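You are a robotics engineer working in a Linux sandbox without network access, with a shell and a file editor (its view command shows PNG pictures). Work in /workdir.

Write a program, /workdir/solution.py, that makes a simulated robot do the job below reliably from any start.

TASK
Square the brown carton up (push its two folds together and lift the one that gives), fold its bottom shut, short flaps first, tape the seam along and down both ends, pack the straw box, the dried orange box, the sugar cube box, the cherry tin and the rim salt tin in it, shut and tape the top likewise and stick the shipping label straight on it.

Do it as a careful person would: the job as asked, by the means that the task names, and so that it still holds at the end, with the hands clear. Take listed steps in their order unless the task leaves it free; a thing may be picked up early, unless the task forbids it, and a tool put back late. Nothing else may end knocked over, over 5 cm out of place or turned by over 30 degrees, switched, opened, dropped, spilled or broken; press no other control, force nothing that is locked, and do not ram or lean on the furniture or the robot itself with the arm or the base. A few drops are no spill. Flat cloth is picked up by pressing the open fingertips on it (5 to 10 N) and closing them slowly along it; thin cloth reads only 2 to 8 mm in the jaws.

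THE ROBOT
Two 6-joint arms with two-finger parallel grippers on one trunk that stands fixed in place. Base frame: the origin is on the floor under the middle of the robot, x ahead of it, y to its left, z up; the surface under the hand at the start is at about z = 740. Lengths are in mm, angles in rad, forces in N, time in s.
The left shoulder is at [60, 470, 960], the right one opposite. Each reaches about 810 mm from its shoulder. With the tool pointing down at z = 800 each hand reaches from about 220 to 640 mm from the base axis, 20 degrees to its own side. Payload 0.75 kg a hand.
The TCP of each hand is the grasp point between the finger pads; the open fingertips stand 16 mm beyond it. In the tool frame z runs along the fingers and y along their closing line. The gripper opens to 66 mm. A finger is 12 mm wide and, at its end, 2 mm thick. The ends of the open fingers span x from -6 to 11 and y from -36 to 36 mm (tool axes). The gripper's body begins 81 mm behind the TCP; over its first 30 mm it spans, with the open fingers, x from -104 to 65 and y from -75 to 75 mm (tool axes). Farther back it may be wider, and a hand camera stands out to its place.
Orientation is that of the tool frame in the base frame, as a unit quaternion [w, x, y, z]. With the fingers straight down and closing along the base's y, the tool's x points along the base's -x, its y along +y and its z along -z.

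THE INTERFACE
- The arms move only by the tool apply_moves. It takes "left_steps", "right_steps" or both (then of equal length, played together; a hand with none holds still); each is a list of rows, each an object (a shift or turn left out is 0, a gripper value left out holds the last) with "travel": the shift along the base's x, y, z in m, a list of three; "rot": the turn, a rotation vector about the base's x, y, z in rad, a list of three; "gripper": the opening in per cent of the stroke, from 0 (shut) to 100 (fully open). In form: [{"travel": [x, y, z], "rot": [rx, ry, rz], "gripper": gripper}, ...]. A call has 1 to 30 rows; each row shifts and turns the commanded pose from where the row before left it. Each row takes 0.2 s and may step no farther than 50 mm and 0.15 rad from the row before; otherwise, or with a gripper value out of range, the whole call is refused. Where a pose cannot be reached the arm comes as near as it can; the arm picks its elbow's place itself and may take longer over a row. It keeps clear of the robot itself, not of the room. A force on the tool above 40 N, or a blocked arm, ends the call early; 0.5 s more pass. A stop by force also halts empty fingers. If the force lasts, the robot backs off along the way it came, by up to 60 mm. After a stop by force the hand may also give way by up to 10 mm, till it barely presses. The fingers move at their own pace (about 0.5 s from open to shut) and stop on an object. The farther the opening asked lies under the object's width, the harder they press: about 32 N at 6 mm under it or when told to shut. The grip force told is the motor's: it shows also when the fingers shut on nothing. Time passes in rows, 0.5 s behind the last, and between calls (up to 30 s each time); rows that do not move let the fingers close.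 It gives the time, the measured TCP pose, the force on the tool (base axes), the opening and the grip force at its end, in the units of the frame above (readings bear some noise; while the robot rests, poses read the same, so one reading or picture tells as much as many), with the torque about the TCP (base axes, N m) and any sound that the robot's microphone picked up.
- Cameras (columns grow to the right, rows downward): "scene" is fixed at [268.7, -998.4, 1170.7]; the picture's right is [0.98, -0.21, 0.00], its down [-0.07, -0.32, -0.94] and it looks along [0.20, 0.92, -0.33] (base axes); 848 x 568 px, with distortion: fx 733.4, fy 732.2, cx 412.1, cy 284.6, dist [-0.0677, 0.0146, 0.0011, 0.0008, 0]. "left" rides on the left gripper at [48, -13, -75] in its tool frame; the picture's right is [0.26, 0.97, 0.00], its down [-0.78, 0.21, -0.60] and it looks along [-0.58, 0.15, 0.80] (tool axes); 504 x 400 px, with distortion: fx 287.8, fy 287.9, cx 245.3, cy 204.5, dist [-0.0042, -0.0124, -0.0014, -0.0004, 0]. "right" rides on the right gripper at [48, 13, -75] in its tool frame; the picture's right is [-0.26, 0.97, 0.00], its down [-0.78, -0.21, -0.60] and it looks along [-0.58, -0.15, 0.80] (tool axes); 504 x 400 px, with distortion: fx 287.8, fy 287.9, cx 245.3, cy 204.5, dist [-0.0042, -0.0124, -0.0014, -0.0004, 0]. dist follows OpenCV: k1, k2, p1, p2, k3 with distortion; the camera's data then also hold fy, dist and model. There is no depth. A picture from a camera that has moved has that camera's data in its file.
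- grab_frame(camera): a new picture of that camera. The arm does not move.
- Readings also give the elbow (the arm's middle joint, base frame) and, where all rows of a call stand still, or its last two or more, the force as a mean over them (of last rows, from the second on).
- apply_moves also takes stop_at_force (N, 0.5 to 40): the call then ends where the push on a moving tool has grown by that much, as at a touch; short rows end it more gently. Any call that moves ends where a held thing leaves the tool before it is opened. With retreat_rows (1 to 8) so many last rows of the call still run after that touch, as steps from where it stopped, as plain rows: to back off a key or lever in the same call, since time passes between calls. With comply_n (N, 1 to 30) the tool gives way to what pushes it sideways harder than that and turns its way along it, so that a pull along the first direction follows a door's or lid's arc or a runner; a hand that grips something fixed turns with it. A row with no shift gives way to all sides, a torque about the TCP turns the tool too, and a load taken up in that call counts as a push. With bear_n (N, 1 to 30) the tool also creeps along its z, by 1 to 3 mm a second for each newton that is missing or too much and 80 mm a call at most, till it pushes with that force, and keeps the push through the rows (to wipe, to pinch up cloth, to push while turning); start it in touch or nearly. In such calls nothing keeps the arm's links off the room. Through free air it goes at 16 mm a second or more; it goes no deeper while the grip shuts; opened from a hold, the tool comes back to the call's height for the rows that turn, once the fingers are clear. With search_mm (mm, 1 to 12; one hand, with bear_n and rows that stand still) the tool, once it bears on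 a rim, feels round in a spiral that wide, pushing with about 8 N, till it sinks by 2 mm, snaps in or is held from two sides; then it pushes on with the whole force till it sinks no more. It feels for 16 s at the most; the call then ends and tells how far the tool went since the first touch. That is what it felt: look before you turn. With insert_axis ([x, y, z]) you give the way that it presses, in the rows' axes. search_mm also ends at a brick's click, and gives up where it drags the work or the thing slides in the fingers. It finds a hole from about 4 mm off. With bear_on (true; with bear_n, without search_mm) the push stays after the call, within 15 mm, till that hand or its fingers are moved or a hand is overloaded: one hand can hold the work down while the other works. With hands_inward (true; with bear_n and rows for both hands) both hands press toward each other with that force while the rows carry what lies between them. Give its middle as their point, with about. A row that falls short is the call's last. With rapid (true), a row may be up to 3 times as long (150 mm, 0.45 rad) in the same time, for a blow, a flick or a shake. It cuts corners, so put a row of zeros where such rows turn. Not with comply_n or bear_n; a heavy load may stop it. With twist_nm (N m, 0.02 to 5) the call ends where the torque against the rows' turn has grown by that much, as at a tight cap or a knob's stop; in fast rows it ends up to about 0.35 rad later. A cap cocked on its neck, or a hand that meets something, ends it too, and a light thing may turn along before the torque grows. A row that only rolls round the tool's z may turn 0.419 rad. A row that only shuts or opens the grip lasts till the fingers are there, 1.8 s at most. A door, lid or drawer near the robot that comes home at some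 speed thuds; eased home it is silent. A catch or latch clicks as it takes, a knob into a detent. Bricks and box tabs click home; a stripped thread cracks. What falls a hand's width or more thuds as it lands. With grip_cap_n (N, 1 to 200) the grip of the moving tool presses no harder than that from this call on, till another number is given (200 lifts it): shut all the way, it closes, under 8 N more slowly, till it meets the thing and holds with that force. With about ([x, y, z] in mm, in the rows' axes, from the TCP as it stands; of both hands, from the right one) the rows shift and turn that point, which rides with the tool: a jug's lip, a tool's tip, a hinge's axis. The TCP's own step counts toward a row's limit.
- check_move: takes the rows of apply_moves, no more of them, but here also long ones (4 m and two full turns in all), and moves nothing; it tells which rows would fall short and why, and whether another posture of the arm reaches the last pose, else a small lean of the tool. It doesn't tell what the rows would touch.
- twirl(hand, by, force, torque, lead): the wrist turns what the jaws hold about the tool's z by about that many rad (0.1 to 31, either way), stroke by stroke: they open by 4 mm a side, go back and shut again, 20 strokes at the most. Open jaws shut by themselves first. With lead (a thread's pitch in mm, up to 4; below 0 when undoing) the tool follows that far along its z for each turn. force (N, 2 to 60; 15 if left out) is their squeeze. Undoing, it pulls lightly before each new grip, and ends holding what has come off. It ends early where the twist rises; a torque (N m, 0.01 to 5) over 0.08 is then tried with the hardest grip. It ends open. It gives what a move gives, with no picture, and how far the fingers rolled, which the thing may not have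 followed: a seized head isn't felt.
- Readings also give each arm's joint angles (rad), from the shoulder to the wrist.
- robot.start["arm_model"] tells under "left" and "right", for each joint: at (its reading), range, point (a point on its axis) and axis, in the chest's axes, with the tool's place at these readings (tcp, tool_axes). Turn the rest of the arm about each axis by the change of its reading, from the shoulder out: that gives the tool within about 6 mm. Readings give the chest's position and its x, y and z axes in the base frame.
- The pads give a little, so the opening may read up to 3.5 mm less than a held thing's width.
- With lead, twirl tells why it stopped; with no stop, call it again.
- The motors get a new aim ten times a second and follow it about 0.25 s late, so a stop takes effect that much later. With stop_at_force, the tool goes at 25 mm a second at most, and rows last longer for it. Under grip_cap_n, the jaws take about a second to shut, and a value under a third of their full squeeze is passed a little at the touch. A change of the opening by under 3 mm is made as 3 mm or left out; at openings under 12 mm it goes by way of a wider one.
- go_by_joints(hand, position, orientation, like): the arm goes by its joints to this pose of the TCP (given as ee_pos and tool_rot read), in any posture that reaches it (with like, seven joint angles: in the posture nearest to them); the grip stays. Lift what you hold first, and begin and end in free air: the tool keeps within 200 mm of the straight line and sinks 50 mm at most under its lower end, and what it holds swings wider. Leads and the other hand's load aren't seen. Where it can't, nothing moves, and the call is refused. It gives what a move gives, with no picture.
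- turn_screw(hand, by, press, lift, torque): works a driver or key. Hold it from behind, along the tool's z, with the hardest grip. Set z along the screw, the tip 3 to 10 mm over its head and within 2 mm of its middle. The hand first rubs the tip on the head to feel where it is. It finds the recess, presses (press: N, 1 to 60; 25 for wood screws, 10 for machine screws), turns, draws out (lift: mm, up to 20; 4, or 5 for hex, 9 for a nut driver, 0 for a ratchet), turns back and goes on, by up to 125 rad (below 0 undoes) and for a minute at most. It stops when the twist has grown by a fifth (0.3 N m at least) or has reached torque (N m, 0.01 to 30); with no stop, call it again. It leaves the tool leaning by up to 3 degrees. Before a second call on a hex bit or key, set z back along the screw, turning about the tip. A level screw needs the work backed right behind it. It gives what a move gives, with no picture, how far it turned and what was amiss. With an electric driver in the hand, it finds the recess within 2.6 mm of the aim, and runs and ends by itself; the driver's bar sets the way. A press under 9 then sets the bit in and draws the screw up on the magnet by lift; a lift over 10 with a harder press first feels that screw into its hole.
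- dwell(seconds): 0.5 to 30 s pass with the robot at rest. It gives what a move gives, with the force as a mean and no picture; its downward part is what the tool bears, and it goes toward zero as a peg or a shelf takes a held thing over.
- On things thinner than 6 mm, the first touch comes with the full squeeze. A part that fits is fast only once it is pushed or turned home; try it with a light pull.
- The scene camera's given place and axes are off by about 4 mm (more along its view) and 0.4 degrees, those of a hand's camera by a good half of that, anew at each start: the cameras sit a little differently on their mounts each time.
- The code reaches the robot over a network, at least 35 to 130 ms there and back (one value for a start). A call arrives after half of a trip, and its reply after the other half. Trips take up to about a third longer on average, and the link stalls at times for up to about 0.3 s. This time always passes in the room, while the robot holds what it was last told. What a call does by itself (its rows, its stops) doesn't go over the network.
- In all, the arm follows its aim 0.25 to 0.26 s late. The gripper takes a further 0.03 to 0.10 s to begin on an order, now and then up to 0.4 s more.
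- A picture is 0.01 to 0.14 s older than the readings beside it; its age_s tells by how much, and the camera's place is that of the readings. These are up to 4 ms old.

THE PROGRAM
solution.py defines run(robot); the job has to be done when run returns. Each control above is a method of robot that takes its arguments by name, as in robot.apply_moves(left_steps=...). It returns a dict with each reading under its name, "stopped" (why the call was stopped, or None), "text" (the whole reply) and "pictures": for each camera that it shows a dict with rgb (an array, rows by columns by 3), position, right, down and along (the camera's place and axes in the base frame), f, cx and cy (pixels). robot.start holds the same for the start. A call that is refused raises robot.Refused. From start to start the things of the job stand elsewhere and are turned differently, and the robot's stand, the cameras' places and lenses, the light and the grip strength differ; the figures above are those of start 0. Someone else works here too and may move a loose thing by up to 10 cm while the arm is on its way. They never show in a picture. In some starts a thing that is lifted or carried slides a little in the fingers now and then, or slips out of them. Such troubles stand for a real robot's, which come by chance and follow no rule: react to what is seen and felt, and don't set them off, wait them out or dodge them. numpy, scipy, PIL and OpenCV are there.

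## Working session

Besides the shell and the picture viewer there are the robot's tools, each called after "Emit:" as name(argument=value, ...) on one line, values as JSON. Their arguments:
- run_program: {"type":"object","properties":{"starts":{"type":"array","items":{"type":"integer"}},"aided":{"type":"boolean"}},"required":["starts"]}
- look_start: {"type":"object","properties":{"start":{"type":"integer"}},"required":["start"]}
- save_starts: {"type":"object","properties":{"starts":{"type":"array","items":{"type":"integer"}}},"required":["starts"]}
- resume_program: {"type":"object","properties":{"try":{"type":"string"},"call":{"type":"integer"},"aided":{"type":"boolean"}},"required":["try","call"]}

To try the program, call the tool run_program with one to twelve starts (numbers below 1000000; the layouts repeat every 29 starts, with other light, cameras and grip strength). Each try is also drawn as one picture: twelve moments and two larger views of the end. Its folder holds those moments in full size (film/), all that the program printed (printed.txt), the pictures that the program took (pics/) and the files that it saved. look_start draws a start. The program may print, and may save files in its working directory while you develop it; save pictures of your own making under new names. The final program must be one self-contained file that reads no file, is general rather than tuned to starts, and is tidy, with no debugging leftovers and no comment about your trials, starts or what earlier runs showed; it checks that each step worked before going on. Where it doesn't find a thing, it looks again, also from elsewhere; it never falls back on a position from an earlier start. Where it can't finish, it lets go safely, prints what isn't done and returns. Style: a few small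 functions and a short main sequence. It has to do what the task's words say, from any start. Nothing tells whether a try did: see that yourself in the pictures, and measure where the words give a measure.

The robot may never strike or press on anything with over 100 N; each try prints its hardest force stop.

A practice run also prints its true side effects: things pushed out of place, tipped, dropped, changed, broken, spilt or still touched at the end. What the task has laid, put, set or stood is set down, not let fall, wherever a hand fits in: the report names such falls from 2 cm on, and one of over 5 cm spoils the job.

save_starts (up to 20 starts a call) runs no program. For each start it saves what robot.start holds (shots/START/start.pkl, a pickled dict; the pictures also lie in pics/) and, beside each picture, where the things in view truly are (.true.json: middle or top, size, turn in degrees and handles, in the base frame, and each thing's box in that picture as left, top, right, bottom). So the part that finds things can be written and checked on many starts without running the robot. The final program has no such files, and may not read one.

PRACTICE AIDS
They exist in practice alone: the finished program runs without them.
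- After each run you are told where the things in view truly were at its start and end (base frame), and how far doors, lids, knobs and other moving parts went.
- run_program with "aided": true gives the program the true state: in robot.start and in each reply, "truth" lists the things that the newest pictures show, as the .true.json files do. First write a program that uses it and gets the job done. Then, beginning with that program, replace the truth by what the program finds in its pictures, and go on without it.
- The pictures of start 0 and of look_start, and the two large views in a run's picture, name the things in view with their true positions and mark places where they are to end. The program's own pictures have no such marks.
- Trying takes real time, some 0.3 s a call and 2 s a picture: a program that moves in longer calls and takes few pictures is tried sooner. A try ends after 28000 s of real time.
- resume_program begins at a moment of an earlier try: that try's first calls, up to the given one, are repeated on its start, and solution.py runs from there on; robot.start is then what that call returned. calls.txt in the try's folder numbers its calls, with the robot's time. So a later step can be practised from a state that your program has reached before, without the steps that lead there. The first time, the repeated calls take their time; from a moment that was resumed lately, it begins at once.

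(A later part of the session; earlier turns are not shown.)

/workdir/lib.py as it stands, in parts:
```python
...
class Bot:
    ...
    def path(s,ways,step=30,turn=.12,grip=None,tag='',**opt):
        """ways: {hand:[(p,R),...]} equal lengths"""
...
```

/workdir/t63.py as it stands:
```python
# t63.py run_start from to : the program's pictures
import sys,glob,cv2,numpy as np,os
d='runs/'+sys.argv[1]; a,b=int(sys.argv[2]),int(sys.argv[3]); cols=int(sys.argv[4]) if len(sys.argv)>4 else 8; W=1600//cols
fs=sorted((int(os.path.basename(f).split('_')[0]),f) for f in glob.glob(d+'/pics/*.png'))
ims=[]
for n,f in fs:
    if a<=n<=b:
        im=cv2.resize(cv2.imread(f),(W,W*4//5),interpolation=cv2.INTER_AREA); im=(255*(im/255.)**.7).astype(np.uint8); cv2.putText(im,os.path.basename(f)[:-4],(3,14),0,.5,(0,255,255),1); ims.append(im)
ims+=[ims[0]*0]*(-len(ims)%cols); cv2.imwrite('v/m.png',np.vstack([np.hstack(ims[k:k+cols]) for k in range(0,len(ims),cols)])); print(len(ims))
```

View /workdir/v/m.png

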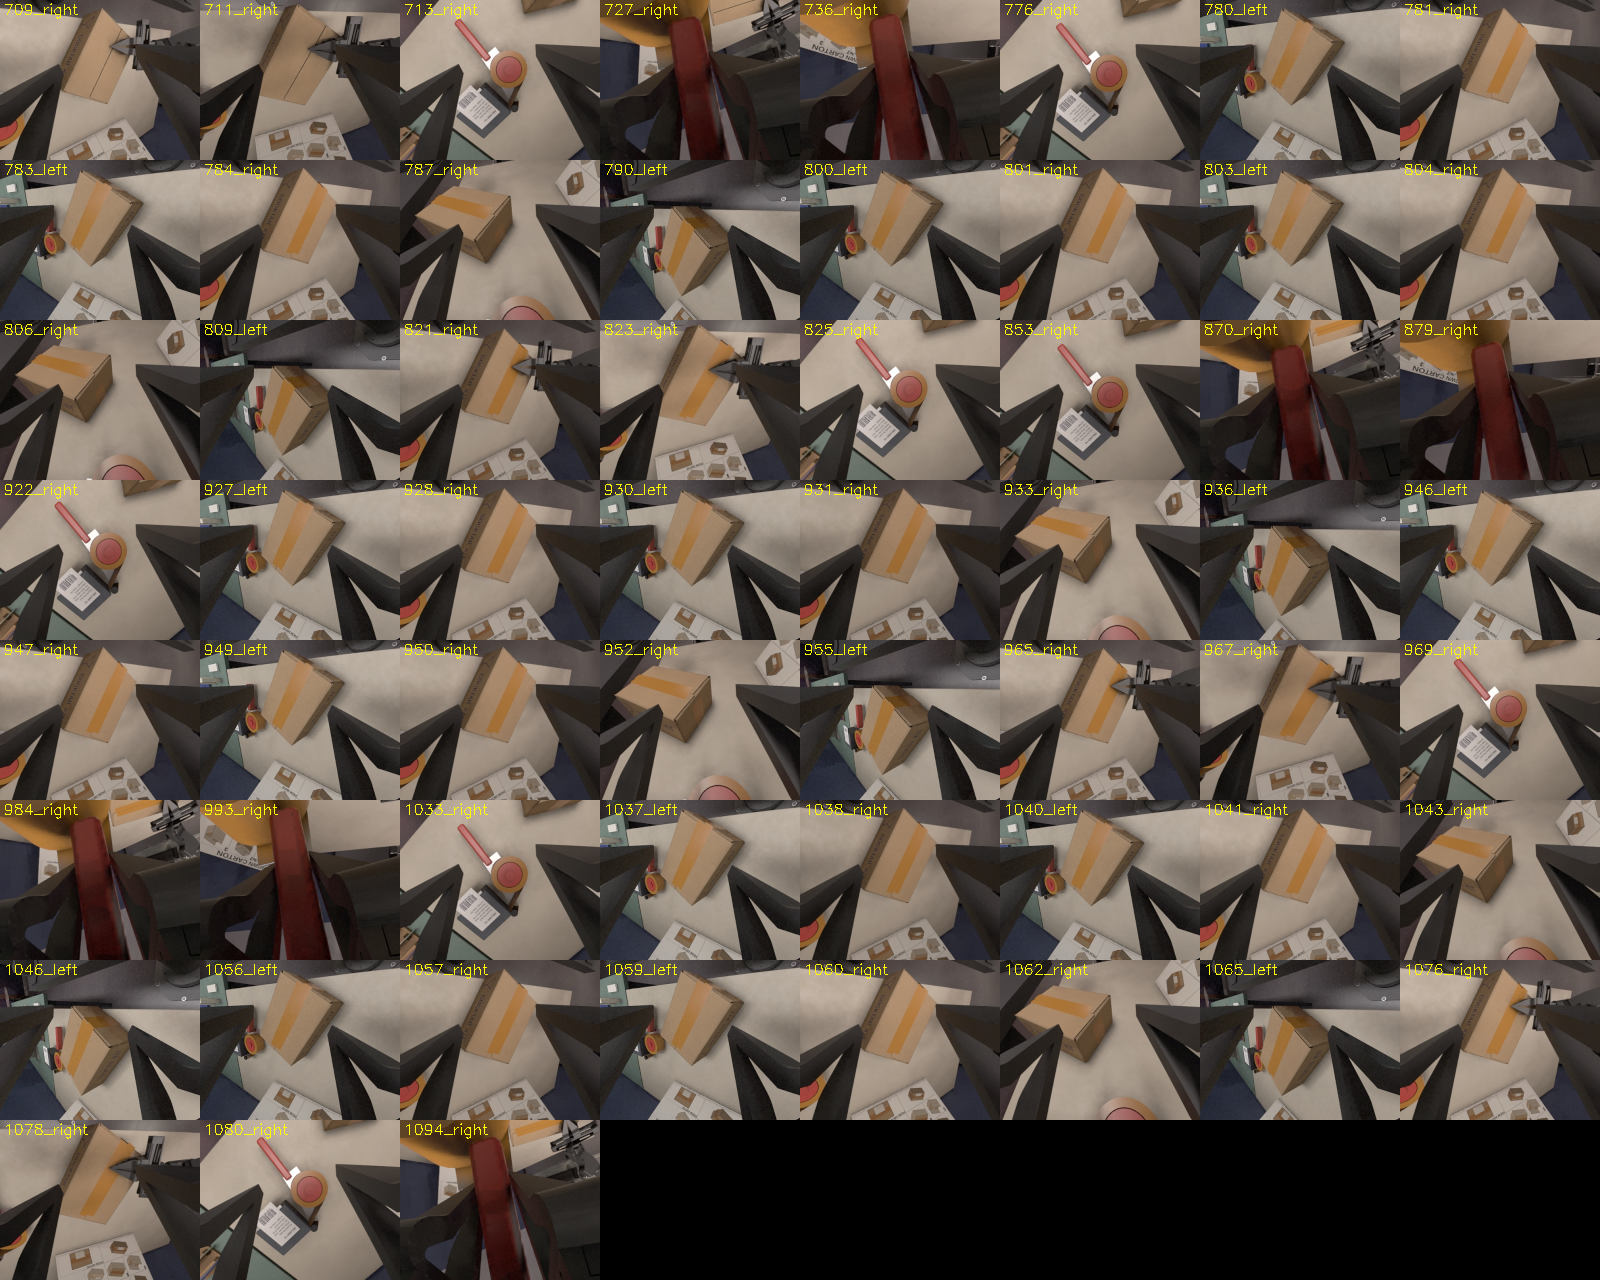

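```bash
cd /workdir && python3 - <<'E'
import cv2,numpy as np
d='runs/111_start203/pics/'
ims=[]
for n in ['787_right','933_right','1043_right','1062_right','790_left','936_left','1046_left','1065_left','784_right','931_right','1041_right','1040_left']:
    im=cv2.imread(d+n+'.png'); c={'r':(170,130),'l':(240,150)}[n.split('_')[1][0]]
    if n[:3] in('784','931','104') and n not in('1043_right','1046_left'): c=(250,130)
    im=cv2.resize(cv2.getRectSubPix(im,(260,260),c),(400,400),interpolation=cv2.INTER_CUBIC); im=(255*(im/255.)**.6).astype(np.uint8); cv2.putText(im,n,(3,14),0,.5,(0,255,255),1); ims.append(im)
cv2.imwrite('v/m.png',np.vstack([np.hstack(ims[k:k+4]) for k in range(0,12,4)]))
E
```

```text
(no output)
```

View /workdir/v/m.png

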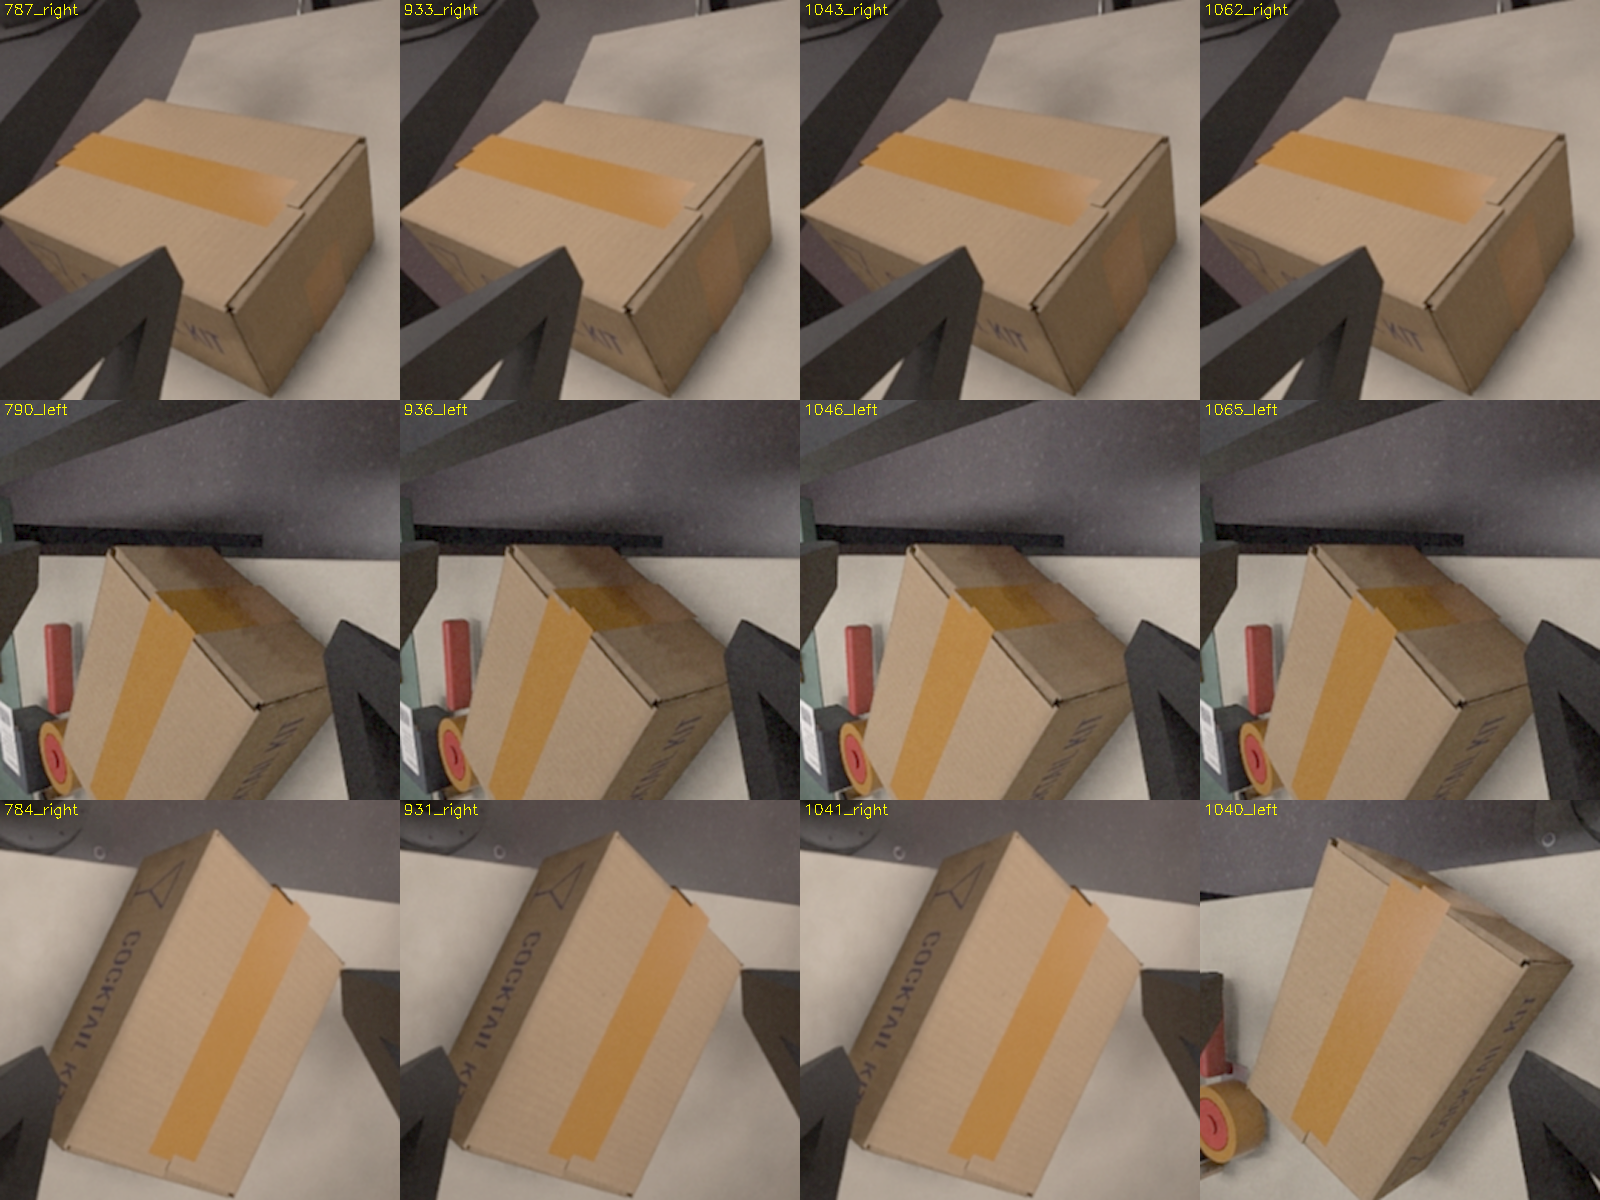

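```bash
cd /workdir && cat t57.py; cat tp.py; python3 t57.py 108 | head -70
```

```text
import re,glob,sys
for f in sorted(sum((glob.glob(f'runs/{r}_*/log.txt') for r in sys.argv[1:]),[])):
    out=None;heard='';k=0
    for l in open(f):
        if l.startswith('== mark gun'): out=f[9:-8][5:]+' '; k=0; on=True
        if out is None: continue
        m=re.search(r"heard: ([a-z, ]+)",l)
        if m: heard+=''.join(w[0].upper() for w in m[1].split(', '))
        m=re.match(r'#\d+ to \[(.*?)\] beta (\d+) roller (-?\d+) (-?\d+) across (-?\d+) psi (-?\d+) F (-?\d+) .*? e \[(.*?)\]',l)
        if m:
            key=tuple(map(int,m[1].split()[:2]))
            if on and key[0]==-136: out+=f"({m[3]} d{m[4]} x{m[5]} p{m[6]} F{m[7]} e{round(float(m[8].split()[0]))} {heard}) "
            if on and key==(-102,-12): out+=f"top {m[3]} {heard}"; on=False
            heard=''
        if l.startswith('  tape'):
            k+=1; v=[float(x) for x in re.findall(r'\[(.*?)\]',l)[0].split()]
            if k==1: out+=f" => seam0 {v[0]:.1f}"
            if k==2: print(out, 'wall', v); out=None
import re,sys,glob
for f in sorted(glob.glob(f'runs/{sys.argv[1]}_start*/log.txt')):
    row=''; heard=''
    for l in open(f):
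        if 'heard:' in l: heard=''.join(w.strip()[0] for w in re.search(r"heard: ([^']*)'",l)[1].split(','))
        if 'in hand' in l: row=f.split('/')[1][-2:]+' '; heard=''
        m=re.match(r'#\d+ to \[\s*(\S+)\s+(\S+)\s+(\S+)\] beta (\S+) roller (\S+) (\S+) across (\S+) psi (\S+) F (\S+) (\S+)',l)
        if m:
            a,d=int(m[1]),int(m[2])
            if (a,d) in((-136,55),(-136,8),(136,9),(136,27),(136,60),(118,-12)) or len(sys.argv)>2: row+=f'|{m[5]},{m[6]} F{m[9]},{m[10]} '+(f'x{m[7]} ' if a==118 else '')
            row+=heard.upper()+(' ' if heard else ''); heard=''
        if l.startswith('rips'): print(row+heard.upper(),l[5:].strip()); row=''
        if l.startswith(('Trying','Stopped')) and row: print(row,l[:60].strip()); row=''
106 (-143 d56 x-3 p12 F-11 e2 ) (-142 d11 x-4 p16 F-6 e4 R) top -101  => seam0 0.9 wall [0.13, 0.13, 0.14]
106 (-142 d57 x-8 p12 F-10 e3 R) (-142 d12 x-11 p16 F-10 e4 SR) top -105 R => seam0 0.9 wall [0.19, 0.15, 0.1]
107 (-133 d54 x-6 p13 F-10 e4 R) (-133 d9 x-10 p17 F-6 e5 ) top -86 SR => seam0 -0.0 wall [-0.0, -0.01, -0.01]
107 (-133 d59 x-3 p13 F-9 e3 ) (-132 d16 x-8 p17 F-5 e5 ) (-133 d59 x-3 p14 F-9 e7 ) (-131 d14 x-3 p17 F-7 e6 R) top -88 R => seam0 0.8 wall [0.23, 0.19, 0.21]
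107 (-131 d57 x-10 p12 F-8 e5 ) (-130 d12 x-17 p16 F-9 e5 ) (-132 d58 x-3 p14 F-7 e8 R) (-133 d14 x-4 p18 F-11 e9 SR) top -90 R => seam0 0.9 wall [0.19, 0.15, 0.15]
109 (-144 d56 x-2 p12 F-11 e5 ) (-144 d11 x-4 p16 F-5 e5 R) top -107 R => seam0 0.8 wall [0.18, 0.17, 0.16]
109 (-144 d58 x-5 p12 F-10 e4 ) (-145 d14 x-5 p16 F-12 e4 RSR) top -104 R => seam0 0.8 wall [0.14, 0.12, 0.12]
110 (-142 d57 x2 p12 F-10 e5 ) (-143 d13 x1 p16 F-6 e4 R) top -102 R => seam0 0.8 wall [0.17, 0.12, 0.13]
110 (-144 d54 x0 p12 F-13 e3 RSR) (-144 d11 x-2 p17 F-13 e3 SR) top -104 R => seam0 0.9 wall [0.23, 0.15, 0.16]
111 (-141 d59 x-6 p12 F-9 e3 ) (-140 d14 x-9 p16 F-5 e3 R) top -104 R => seam0 0.9 wall [0.15, 0.1, 0.12]
111 (-141 d58 x-7 p12 F-11 e5 R) (-139 d13 x-14 p16 F-12 e6 SR) top -99 R => seam0 0.9 wall [0.14, 0.12, 0.13]
113 (-141 d57 x-9 p12 F-11 e4 ) (-140 d11 x-9 p16 F-5 e3 R) top -100 R => seam0 0.8 wall [0.25, 0.21, 0.21]
113 (-141 d57 x-8 p12 F-11 e3 R) (-141 d12 x-10 p16 F-11 e4 SR) top -102 R => seam0 0.8 wall [0.13, 0.15, 0.12]
115 (-142 d61 x-15 p11 F-9 e2 ) (-142 d15 x-17 p16 F-6 e3 R) top -102 R => seam0 0.9 wall [0.27, 0.27, 0.22]
115 (-142 d58 x-7 p12 F-12 e2 R) (-140 d14 x-10 p16 F-12 e3 SR) top -101 R => seam0 0.9 wall [0.19, 0.17, 0.18]
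122 (-141 d58 x-3 p12 F-9 e2 ) (-140 d14 x-6 p16 F-5 e1 R) top -99 R => seam0 0.9 wall [0.14, 0.11, 0.11]
122 (-138 d60 x-9 p12 F-10 e3 R) (-138 d18 x-11 p15 F-11 e2 ) top -98 SR => seam0 0.0 wall [0.0, -0.0, -0.0]
122 (-140 d62 x-6 p12 F-8 e3 R) (-139 d16 x-4 p16 F-9 e5 SR) top -99 R => seam0 0.9 wall [0.26, 0.21, 0.2]
125 (-143 d58 x2 p12 F-6 e3 ) (-142 d13 x-4 p15 F-5 e3 R) top -103 R => seam0 0.8 wall [0.18, 0.15, 0.15]
125 (-144 d58 x-2 p12 F-10 e3 R) (-144 d14 x-8 p16 F-5 e4 SR) top -101 R => seam0 0.9 wall [0.14, 0.1, 0.07]
128 (-139 d61 x-8 p11 F-12 e3 ) (-140 d15 x-8 p15 F-5 e4 R) top -102 R => seam0 0.8 wall [0.21, 0.18, 0.18]
128 (-139 d60 x-3 p11 F-12 e4 R) (-137 d15 x-3 p15 F-11 e3 SR) top -102 R => seam0 0.8 wall [0.19, 0.17, 0.16]
129 (-142 d54 x4 p12 F-12 e2 ) (-142 d9 x1 p17 F-7 e3 R) top -97 R => seam0 0.9 wall [0.26, 0.21, 0.2]
129 (-139 d59 x1 p11 F-12 e2 R) (-142 d12 x-2 p17 F-12 e4 SR) top -99 R => seam0 0.9 wall [0.19, 0.16, 0.16]
133 (-142 d64 x-6 p13 F-10 e6 ) (-143 d18 x-6 p18 F-5 e6 ) (-140 d63 x-6 p14 F-10 e8 ) (-140 d15 x-5 p18 F-6 e10 R) top -103 R => seam0 0.9 wall [0.17, 0.15, 0.13]
133 (-142 d55 x-7 p13 F-13 e5 ) (-141 d10 x-6 p18 F-10 e7 ) top -104 R => seam0 0.9 wall [0.14, 0.12, 0.12]
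133 (-142 d62 x-5 p13 F-11 e7 ) (-142 d17 x-7 p17 F-11 e7 ) (-141 d61 x-4 p15 F-12 e12 ) (-143 d14 x-6 p20 F-11 e13 ) (-142 d63 x-4 p16 F-11 e12 ) (-141 d18 x-4 p20 F-11 e15 R) top -114 R => seam0 0.9 wall [0.13, 0.11, 0.1]
133 (-140 d56 x-7 p13 F-9 e7 ) (-143 d13 x-9 p17 F-11 e6 ) top -107 R => seam0 0.9 wall [0.14, 0.12, 0.1]
133 (-143 d55 x-5 p14 F-11 e7 ) (-142 d12 x-7 p17 F-9 e7 ) top -107 R => seam0 0.9 wall [0.14, 0.1, 0.08]
```

```bash
cd /workdir && cat > t64.py <<'E'
# t64.py run [starts]: the tape-check pictures of the ends (found by camera pose)
import sys,glob,cv2,numpy as np,os,json
rows=[]
for d in sorted(glob.glob(f'runs/{sys.argv[1]}_start*')):
    if sys.argv[2:] and d.split('start')[1] not in sys.argv[2:]: continue
    fs=sorted((int(os.path.basename(f).split('_')[0]),f) for f in glob.glob(d+'/pics/*.png') if 'scene' not in f)
    for i in range(3,len(fs)):
        n=[fs[i-k][0] for k in (3,2,1,0)]; c=[fs[i-k][1].split('_')[-1][0] for k in (3,2,1,0)]
        if c==list('lrrl') and n[1]-n[0]==1 and n[2]-n[1]<=4 and 2<n[3]-n[2]<=5:
            for k,cc in((1,(170,130)),(0,(240,150))):
                im=cv2.imread(fs[i-k][1]); im=cv2.resize(cv2.getRectSubPix(im,(280,280),cc),(200,200),interpolation=cv2.INTER_AREA); im=(255*(im/255.)**.6).astype(np.uint8)
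                cv2.putText(im,d.split('start')[1]+' '+str(fs[i-k][0]),(3,14),0,.5,(0,255,255),1); rows.append(im)
rows+=[rows[0]*0]*(-len(rows)%8); cv2.imwrite('v/m.png',np.vstack([np.hstack(rows[k:k+8]) for k in range(0,len(rows),8)])); print(len(rows))
E
python3 t64.py 111 200 201 202 204 205 206 207 208 209 210 211
```

```text
56
```

View /workdir/v/m.png

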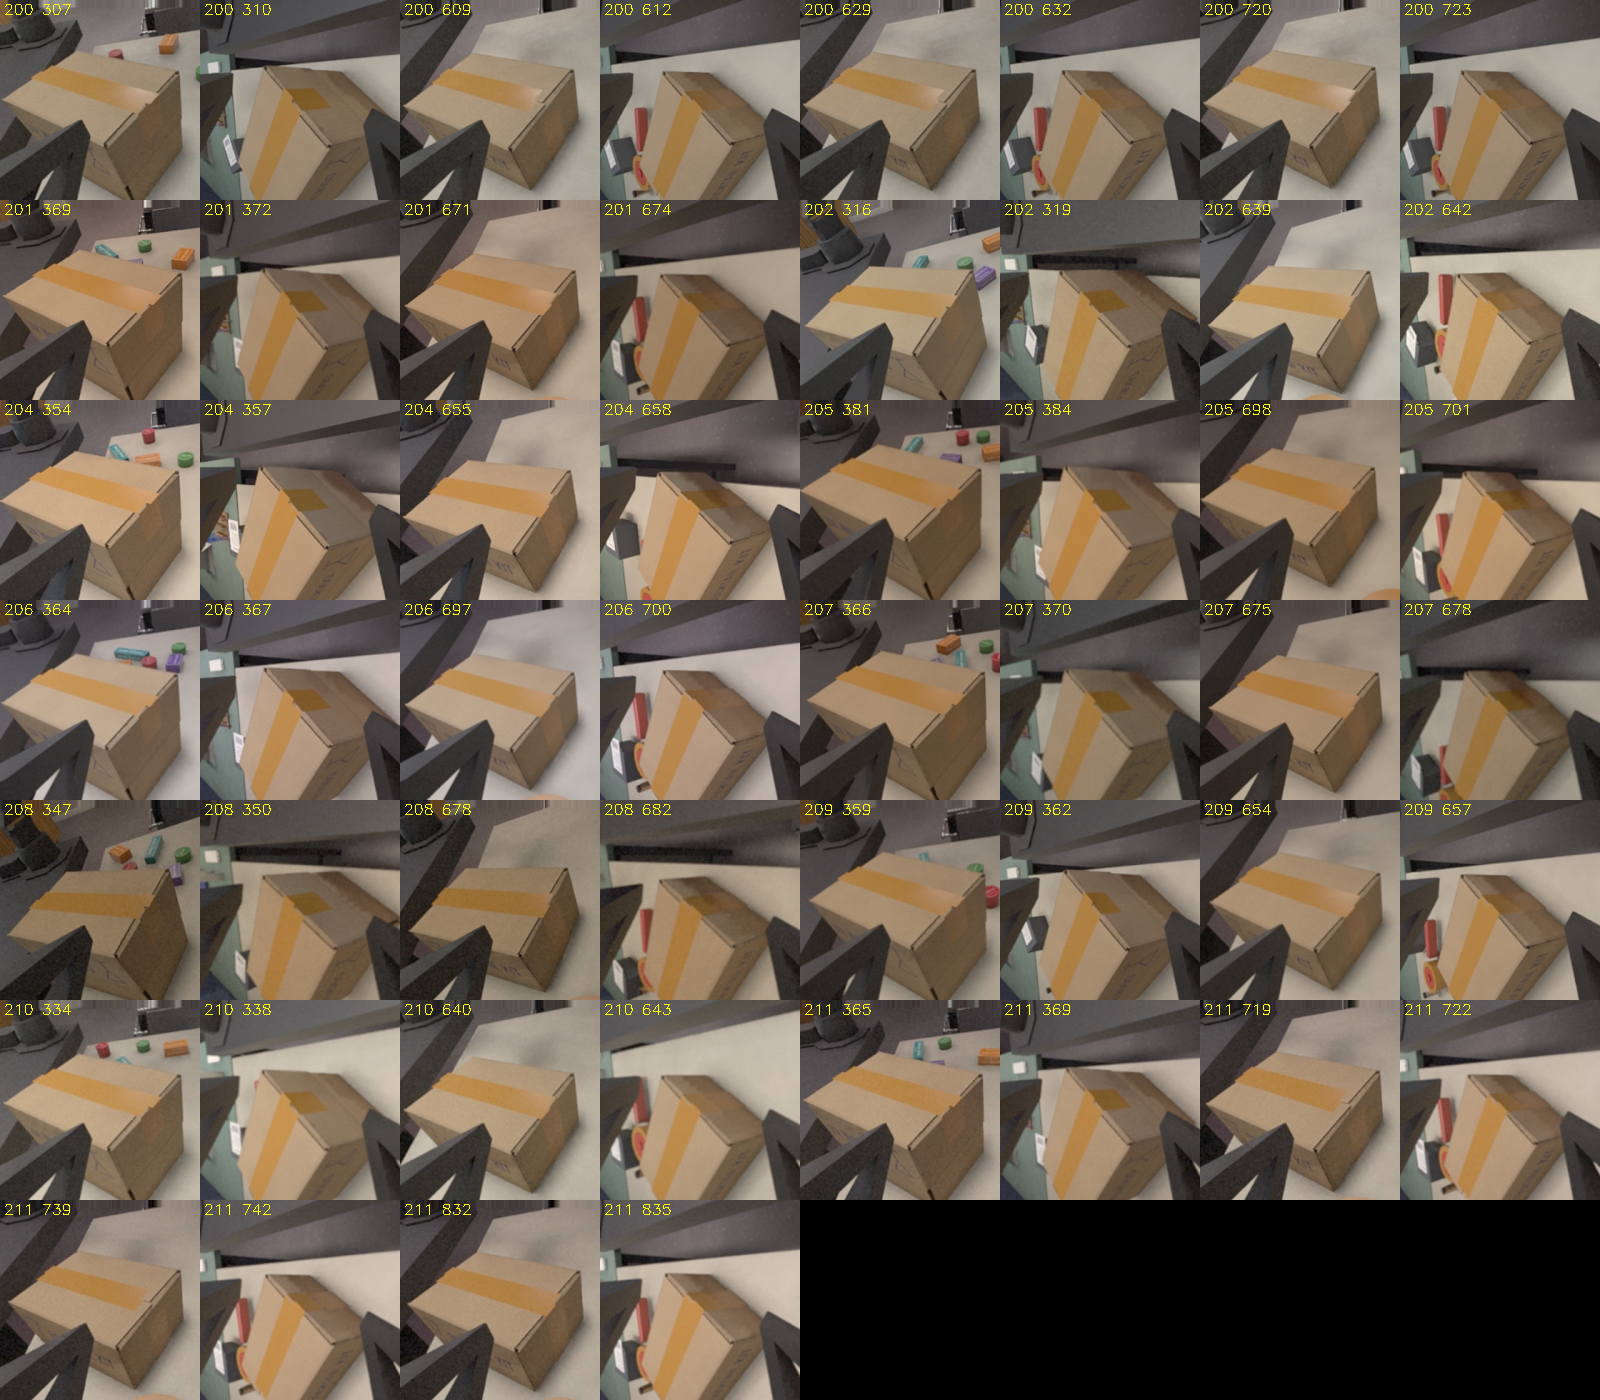

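```bash
cd /workdir && python3 - <<'E'
import cv2,numpy as np
ims=[]
for s,n in [(203,787),(203,933),(203,1062),(200,609),(200,720),(211,719),(211,832),(205,698)]:
    im=cv2.imread(f'runs/111_start{s}/pics/{n}_right.png'); im=cv2.getRectSubPix(im,(120,120),(235,160)).astype(np.float32)
    im=cv2.resize(im,(400,400),interpolation=cv2.INTER_CUBIC); b=cv2.GaussianBlur(im,(0,0),3)+4; w=np.log(b[...,2]/b[...,0]); w-=np.median(w)
    o=np.clip(255*(np.maximum(im,0)/255.)**.6,0,255).astype(np.uint8); cv2.putText(o,f'{s} {n}',(3,14),0,.5,(0,255,255),1)
    ims.append((o,cv2.cvtColor(np.clip(100+w*400,0,255).astype(np.uint8),cv2.COLOR_GRAY2BGR)))
cv2.imwrite('v/m.png',np.vstack([np.hstack([p[j] for p in ims[k:k+4]]) for k in (0,4) for j in (0,1)])[::1])
E
sed -n '720,776p' runs/111_start203/calls.txt | awk '{printf "%s:%s ", $1, $2} END{print ""}'
```

```text
720:1302.4 721:1303.8 722:1305.5 723:1309.7 724:1309.8 725:1310.0 726:1311.3 727:1311.4 728:1311.5 729:1315.4 730:1315.5 731:1320.4 732:1321.8 733:1322.0 734:1324.8 735:1325.7 736:1326.7 737:1327.5 738:1328.5 739:1329.4 740:1330.2 741:1331.0 742:1333.7 743:1333.9 744:1334.0 745:1335.7 746:1335.8 747:1335.9 748:1339.8 749:1339.9 750:1344.8 751:1346.2 752:1346.3 753:1349.2 754:1355.0 755:1356.0 756:1357.1 757:1358.7 758:1359.5 759:1360.3 760:1361.2 761:1362.4 762:1363.6 763:1365.5 764:1365.6 765:1367.0 766:1367.1 767:1370.2 768:1370.3 769:1377.4 770:1378.8 771:1380.5 772:1381.3 773:1382.1 774:1383.0 775:1384.6 776:1385.5 
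```

View /workdir/v/m.png

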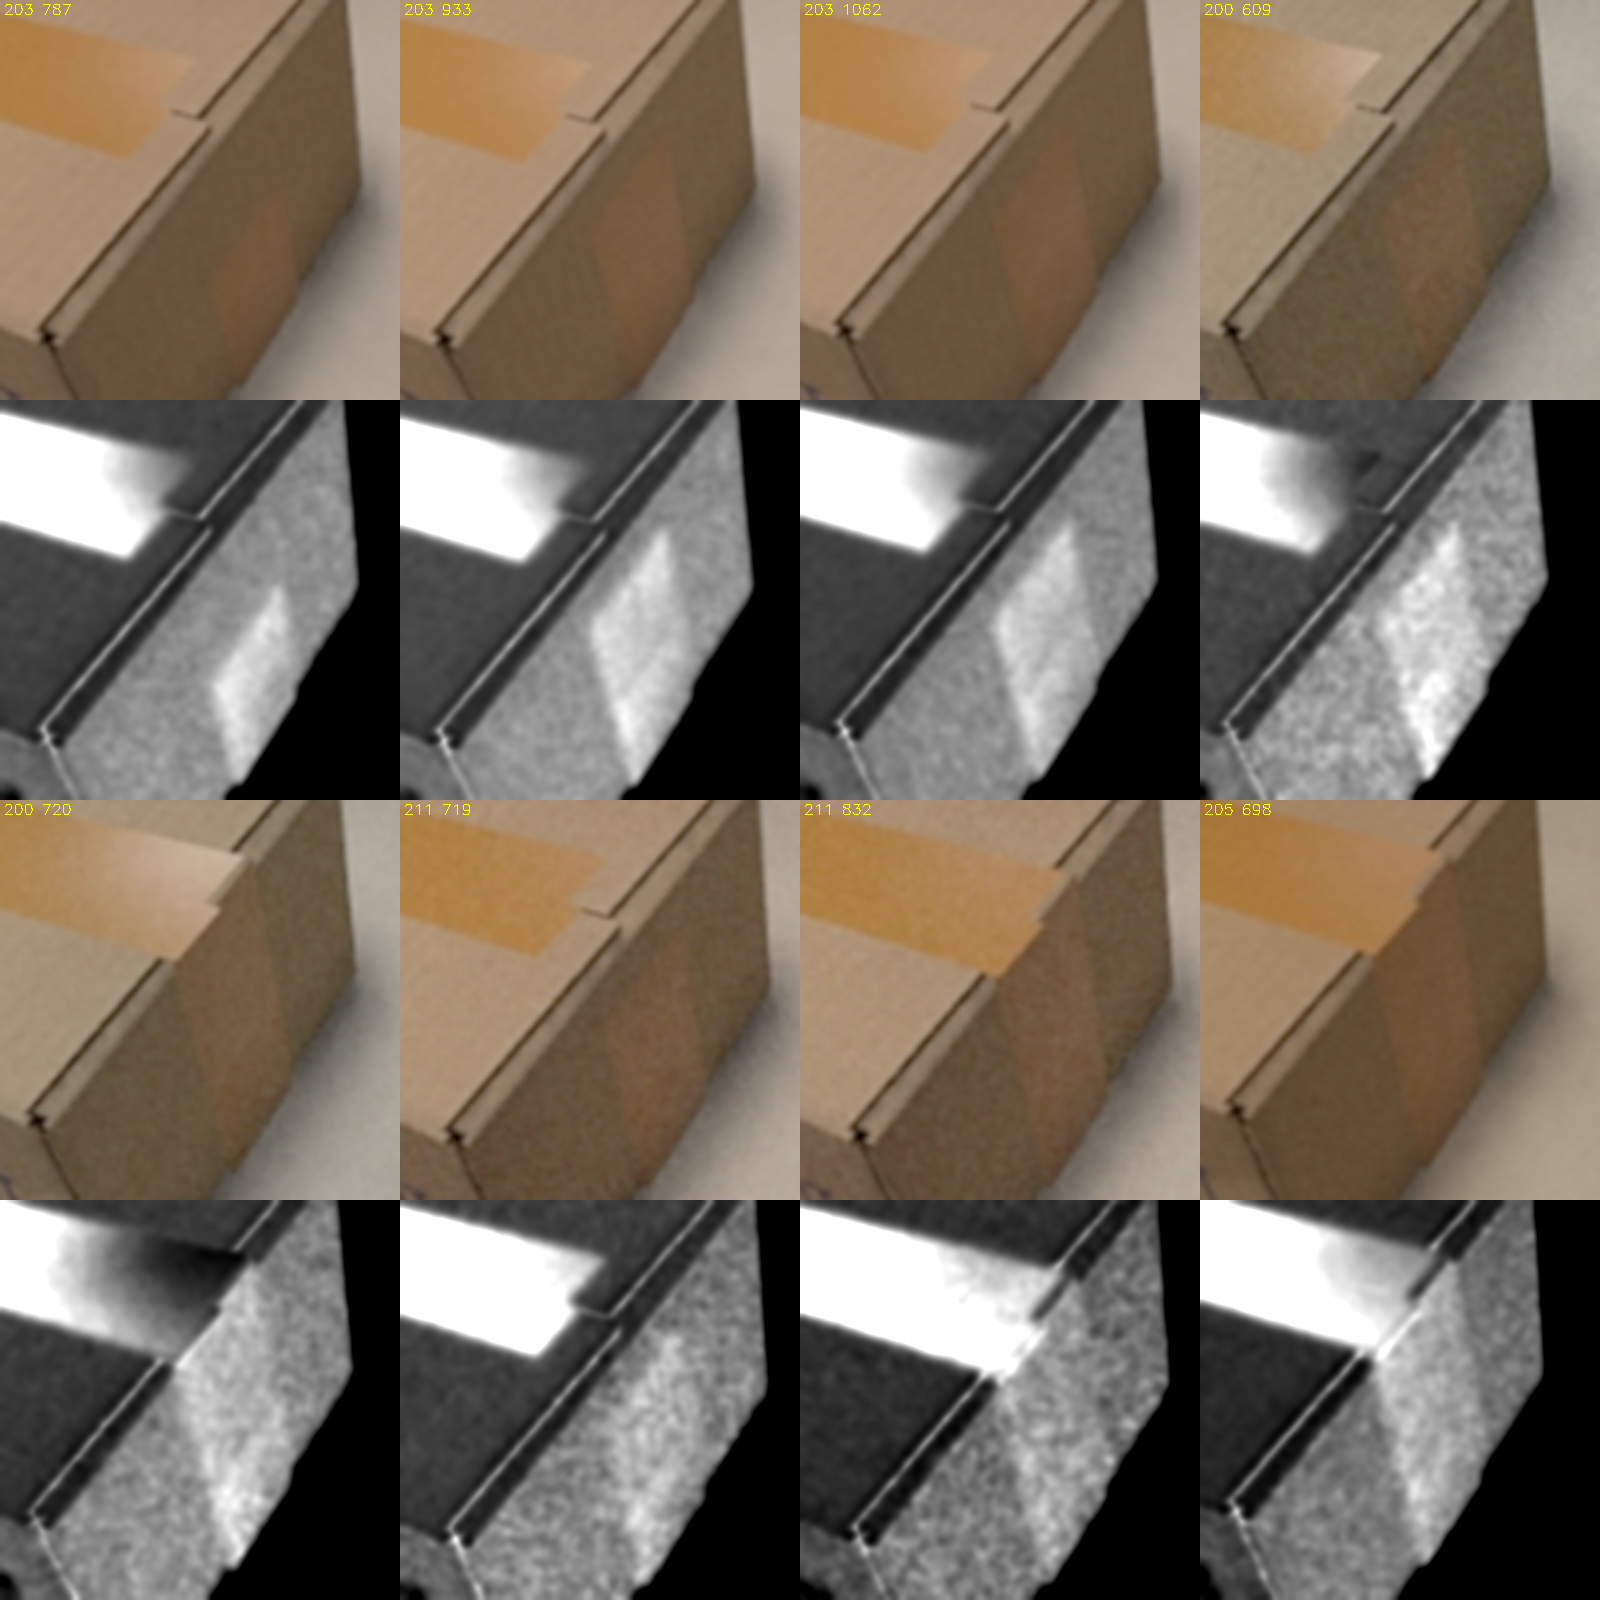

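```bash
cd /workdir && sed -n 1,24p gun.py; python3 - <<'E'
import re,glob,numpy as np,collections
D=collections.defaultdict(list)
for f in sorted(glob.glob('runs/10[48]_start*/log.txt')):
    top=0
    for l in open(f):
        if l.startswith('== mark filled'): top=1
        m=re.match(r'#\d+ to \[(.*?)\] beta (\d+) roller (-?\d+) (-?\d+) across (-?\d+) psi (-?\d+) F (-?\d+) (-?\d+) e \[(.*?)\]',l)
        if m:
            k=tuple(map(int,m[1].split())); D[k,top].append([int(m[3])-k[0],int(m[4])-k[1],int(m[5]),int(m[6])-k[2],*map(float,m[9].split())])
np.set_printoptions(precision=1,suppress=True,linewidth=200)
for (k,top),v in sorted(D.items(),key=lambda kv:(kv[0][0][0],kv[0][0][1])):
    v=np.array(v)
    if len(v)>8: print(k,top,len(v),'mean',v.mean(0),'sd',v.std(0)[:4],'across',v[:,2].min(),v[:,2].max())
E
```

```text
from dev import *
from steps import *
ROLLER=vec(142,-50,0)
def gun_at(roller,s,psi):
    u=-Z*cos(psi)-s*sin(psi); w=np.cross(Z,s)
    return pose(roller,axes_from(w,x=u))@pose(-ROLLER)
def gs(g,tag=''):
    t=g.truth['red tape gun']; R=g.right
    print(g.n,tag,'gun',t['centre'],t['yaw'],t['tilt'],'in hand',np.round(apply(inverse(R.tool),np.array([t['centre'],t['handles'][0]])+(4,-2,0))).tolist() if 'red tape gun' in g.seen else None,{k:g.truth[k] for k in g.seen if 'tape' in k and 'gun' not in k})
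def held(g):
    T=g.truth['red tape gun']; p=apply(inverse(g.right.tool),np.array([T['centre'],T['handles'][0]])+(4,-2,0)); d=p[0]-p[1]
    beta=np.degrees(np.arctan2(d[2],d[0])); w=unit(np.cross(d,-Y)); u=turn(w,-np.degrees(np.arctan2(17,93.5)))@unit(d)
    return inverse(pose(p[0],np.column_stack([u,np.cross(w,u),w]))),beta
def dense(key,step=25):
    out=[key[0]]
    for a,b in zip(key,key[1:]):
        a,b=np.array(a,float),np.array(b,float); n=int(np.ceil(max(np.linalg.norm((b-a)[:2]),abs(b-a)[2]*3.3)/step))
        out+=[a+(b-a)*(i+1)/n for i in range(n)]
    return out
class Tp:
    def __init__(t,g,c,h):
        t.g,t.c,t.s=g,vec(*c),level(h+90); t.known=set(g.truth); t.H,_=held(g)
    def P(t,a,z,psi,x=0): return gun_at(t.c+t.s*a+Z*z+np.cross(Z,t.s)*x,t.s,psi)@t.H
    def rip(t): return 'heard: rip' in t.g.reply['text']
(-152, 55, 11) 0 26 mean [-5.  -3.4 -2.9  0.4 -0.3  0.2  4.1] sd [5.4 1.8 5.2 0.6] across -16.0 5.0
(-152, 55, 11) 1 28 mean [-6.5 -4.2 -4.2  0.5 -1.2 -0.5  4.8] sd [5.  2.  4.3 0.6] across -10.0 6.0
(-148, 55, 11) 0 58 mean [-3.2 -0.6 -2.9 -0.1  0.2 -0.7  1.3] sd [5.7 3.  5.5 0.8] across -17.0 7.0
(-148, 55, 11) 1 64 mean [-4.8 -0.7 -4.5  0.1 -0.4 -0.7  1. ] sd [4.8 2.6 5.2 0.7] across -20.0 5.0
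(-136, 9, 15) 0 32 mean [-4.   4.9 -4.9  1.6  4.8 -2.3 -3.9] sd [4.2 3.2 5.2 0.9] across -17.0 5.0
(-136, 9, 15) 1 36 mean [-4.6  5.7 -7.2  1.9  6.  -2.  -4.8] sd [4.2 2.7 5.8 1.3] across -21.0 5.0
(-136, 55, 11) 0 32 mean [-4.4  4.4 -3.   1.5  4.2 -1.4 -3.1] sd [4.3 3.8 5.3 0.9] across -15.0 5.0
(-136, 55, 11) 1 36 mean [-4.4  4.3 -4.9  1.8  5.4 -1.2 -3.5] sd [4.3 2.9 5.6 1.2] across -23.0 7.0
(-102, -15, 24) 0 52 mean [-2.8  0.1 -2.1 -0.3  0.4 -0.8  1.2] sd [6.7 2.9 7.5 0.9] across -19.0 25.0
(-102, -15, 24) 1 54 mean [-3.8  0.3 -2.  -0.2  0.3 -0.6  0.9] sd [5.4 2.8 7.4 0.8] across -15.0 20.0
(-102, -12, 24) 0 26 mean [ 0.6  1.6  2.1 -0.8  1.4 -0.7 -1.4] sd [6.3 0.6 7.9 1. ] across -10.0 28.0
(-102, -12, 24) 1 27 mean [-1.1  1.6  3.3 -0.4  1.8 -0.5 -1.1] sd [5.4 0.5 7.3 1. ] across -7.0 23.0
(-60, -12, 26) 0 26 mean [-4.6  1.2  4.7 -0.1 -1.6  0.1 -1.7] sd [6.2 0.5 7.6 0.8] across -5.0 30.0
(-60, -12, 26) 1 27 mean [-6.2  1.2  5.6  0.3 -1.5  0.7 -1.6] sd [6.1 0.4 7.2 1.2] across -5.0 24.0
(118, -12, 53) 0 26 mean [-4.   1.5  5.1  0.2  0.2  0.  -3.5] sd [7.3 1.8 8.8 1.2] across -5.0 36.0
(118, -12, 53) 1 27 mean [-5.7  1.7  5.9  0.7 -0.1  0.8 -3.7] sd [6.5 1.7 7.6 1.5] across -3.0 27.0
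(136, 9, 55) 0 62 mean [-3.9  5.3  2.3 -2.8 -6.1 -1.6  0.6] sd [4.4 5.6 4.6 1.6] across -7.0 12.0
(136, 9, 55) 1 56 mean [-3.1  6.9  3.  -2.6 -4.2 -0.7 -1.3] sd [4.3 5.3 4.8 1.4] across -9.0 13.0
(136, 27, 55) 0 31 mean [-3.5  8.2  2.6 -3.4 -7.  -2.  -1. ] sd [4.5 4.9 5.1 1.5] across -7.0 10.0
(136, 27, 55) 1 27 mean [-3.   9.6  3.5 -3.  -5.3 -0.9 -2.9] sd [4.3 5.1 5.1 1.2] across -7.0 12.0
(136, 60, 55) 0 31 mean [-3.5  4.2  3.7 -3.8 -7.5 -1.8  3.9] sd [4.7 4.3 5.1 1.6] across -7.0 11.0
(136, 60, 55) 1 27 mean [-3.1  5.   2.5 -3.3 -6.3 -1.   2.5] sd [4.6 4.6 5.5 1.3] across -11.0 12.0
(148, -12, 55) 0 50 mean [-0.1 -0.7  3.3 -1.9  0.1  0.9  3.9] sd [6.3 2.6 6.9 0.8] across -7.0 35.0
(148, -12, 55) 1 51 mean [-0.5 -0.   3.5 -1.6  0.5  1.   3.1] sd [5.2 2.1 6.  0.7] across -6.0 24.0
(148, 9, 55) 0 62 mean [ 3.4  4.   1.8 -3.2  0.1  0.4  2.7] sd [7.  6.5 4.6 2. ] across -7.0 12.0
(148, 9, 55) 1 56 mean [ 1.9  3.3  1.9 -2.6  0.5  0.1  2.4] sd [6.4 5.3 4.8 1.6] across -11.0 12.0
(148, 27, 55) 0 31 mean [ 6.4  7.   2.1 -4.3  0.8  0.3  2.1] sd [7.2 6.2 5.  1.9] across -9.0 10.0
(148, 27, 55) 1 28 mean [ 5.   6.6  2.2 -3.8  0.9  0.1  2.1] sd [5.9 4.8 4.9 1.6] across -9.0 11.0
(156, -35, 38) 0 24 mean [ 7.9  5.2  3.8 -4.5 -0.9 -0.2  1.1] sd [7.8 4.1 4.6 1.8] across -6.0 12.0
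(156, -35, 38) 1 23 mean [ 7.4  7.8  1.6 -4.2 -0.4 -0.6 -0.9] sd [6.2 4.2 5.1 1.1] across -10.0 10.0
```

```bash
cd /workdir && grep -v "apply_moves$\|grab_frame$" runs/111_start209/calls.txt | head -20; python3 t63.py 111_start209 30 720 12; cp v/m.png v/m1.png; python3 t63.py 111_start211 400 640 10
```

```text
1 1.7 s go_by_joints
2 3.4 s go_by_joints
117 218.5 s dwell
135 255.6 s go_by_joints
136 258.1 s go_by_joints
152 300.8 s dwell
183 384.7 s dwell
465 892.9 s dwell
691 1248.6 s go_by_joints
692 1250.2 s go_by_joints
96
40
```

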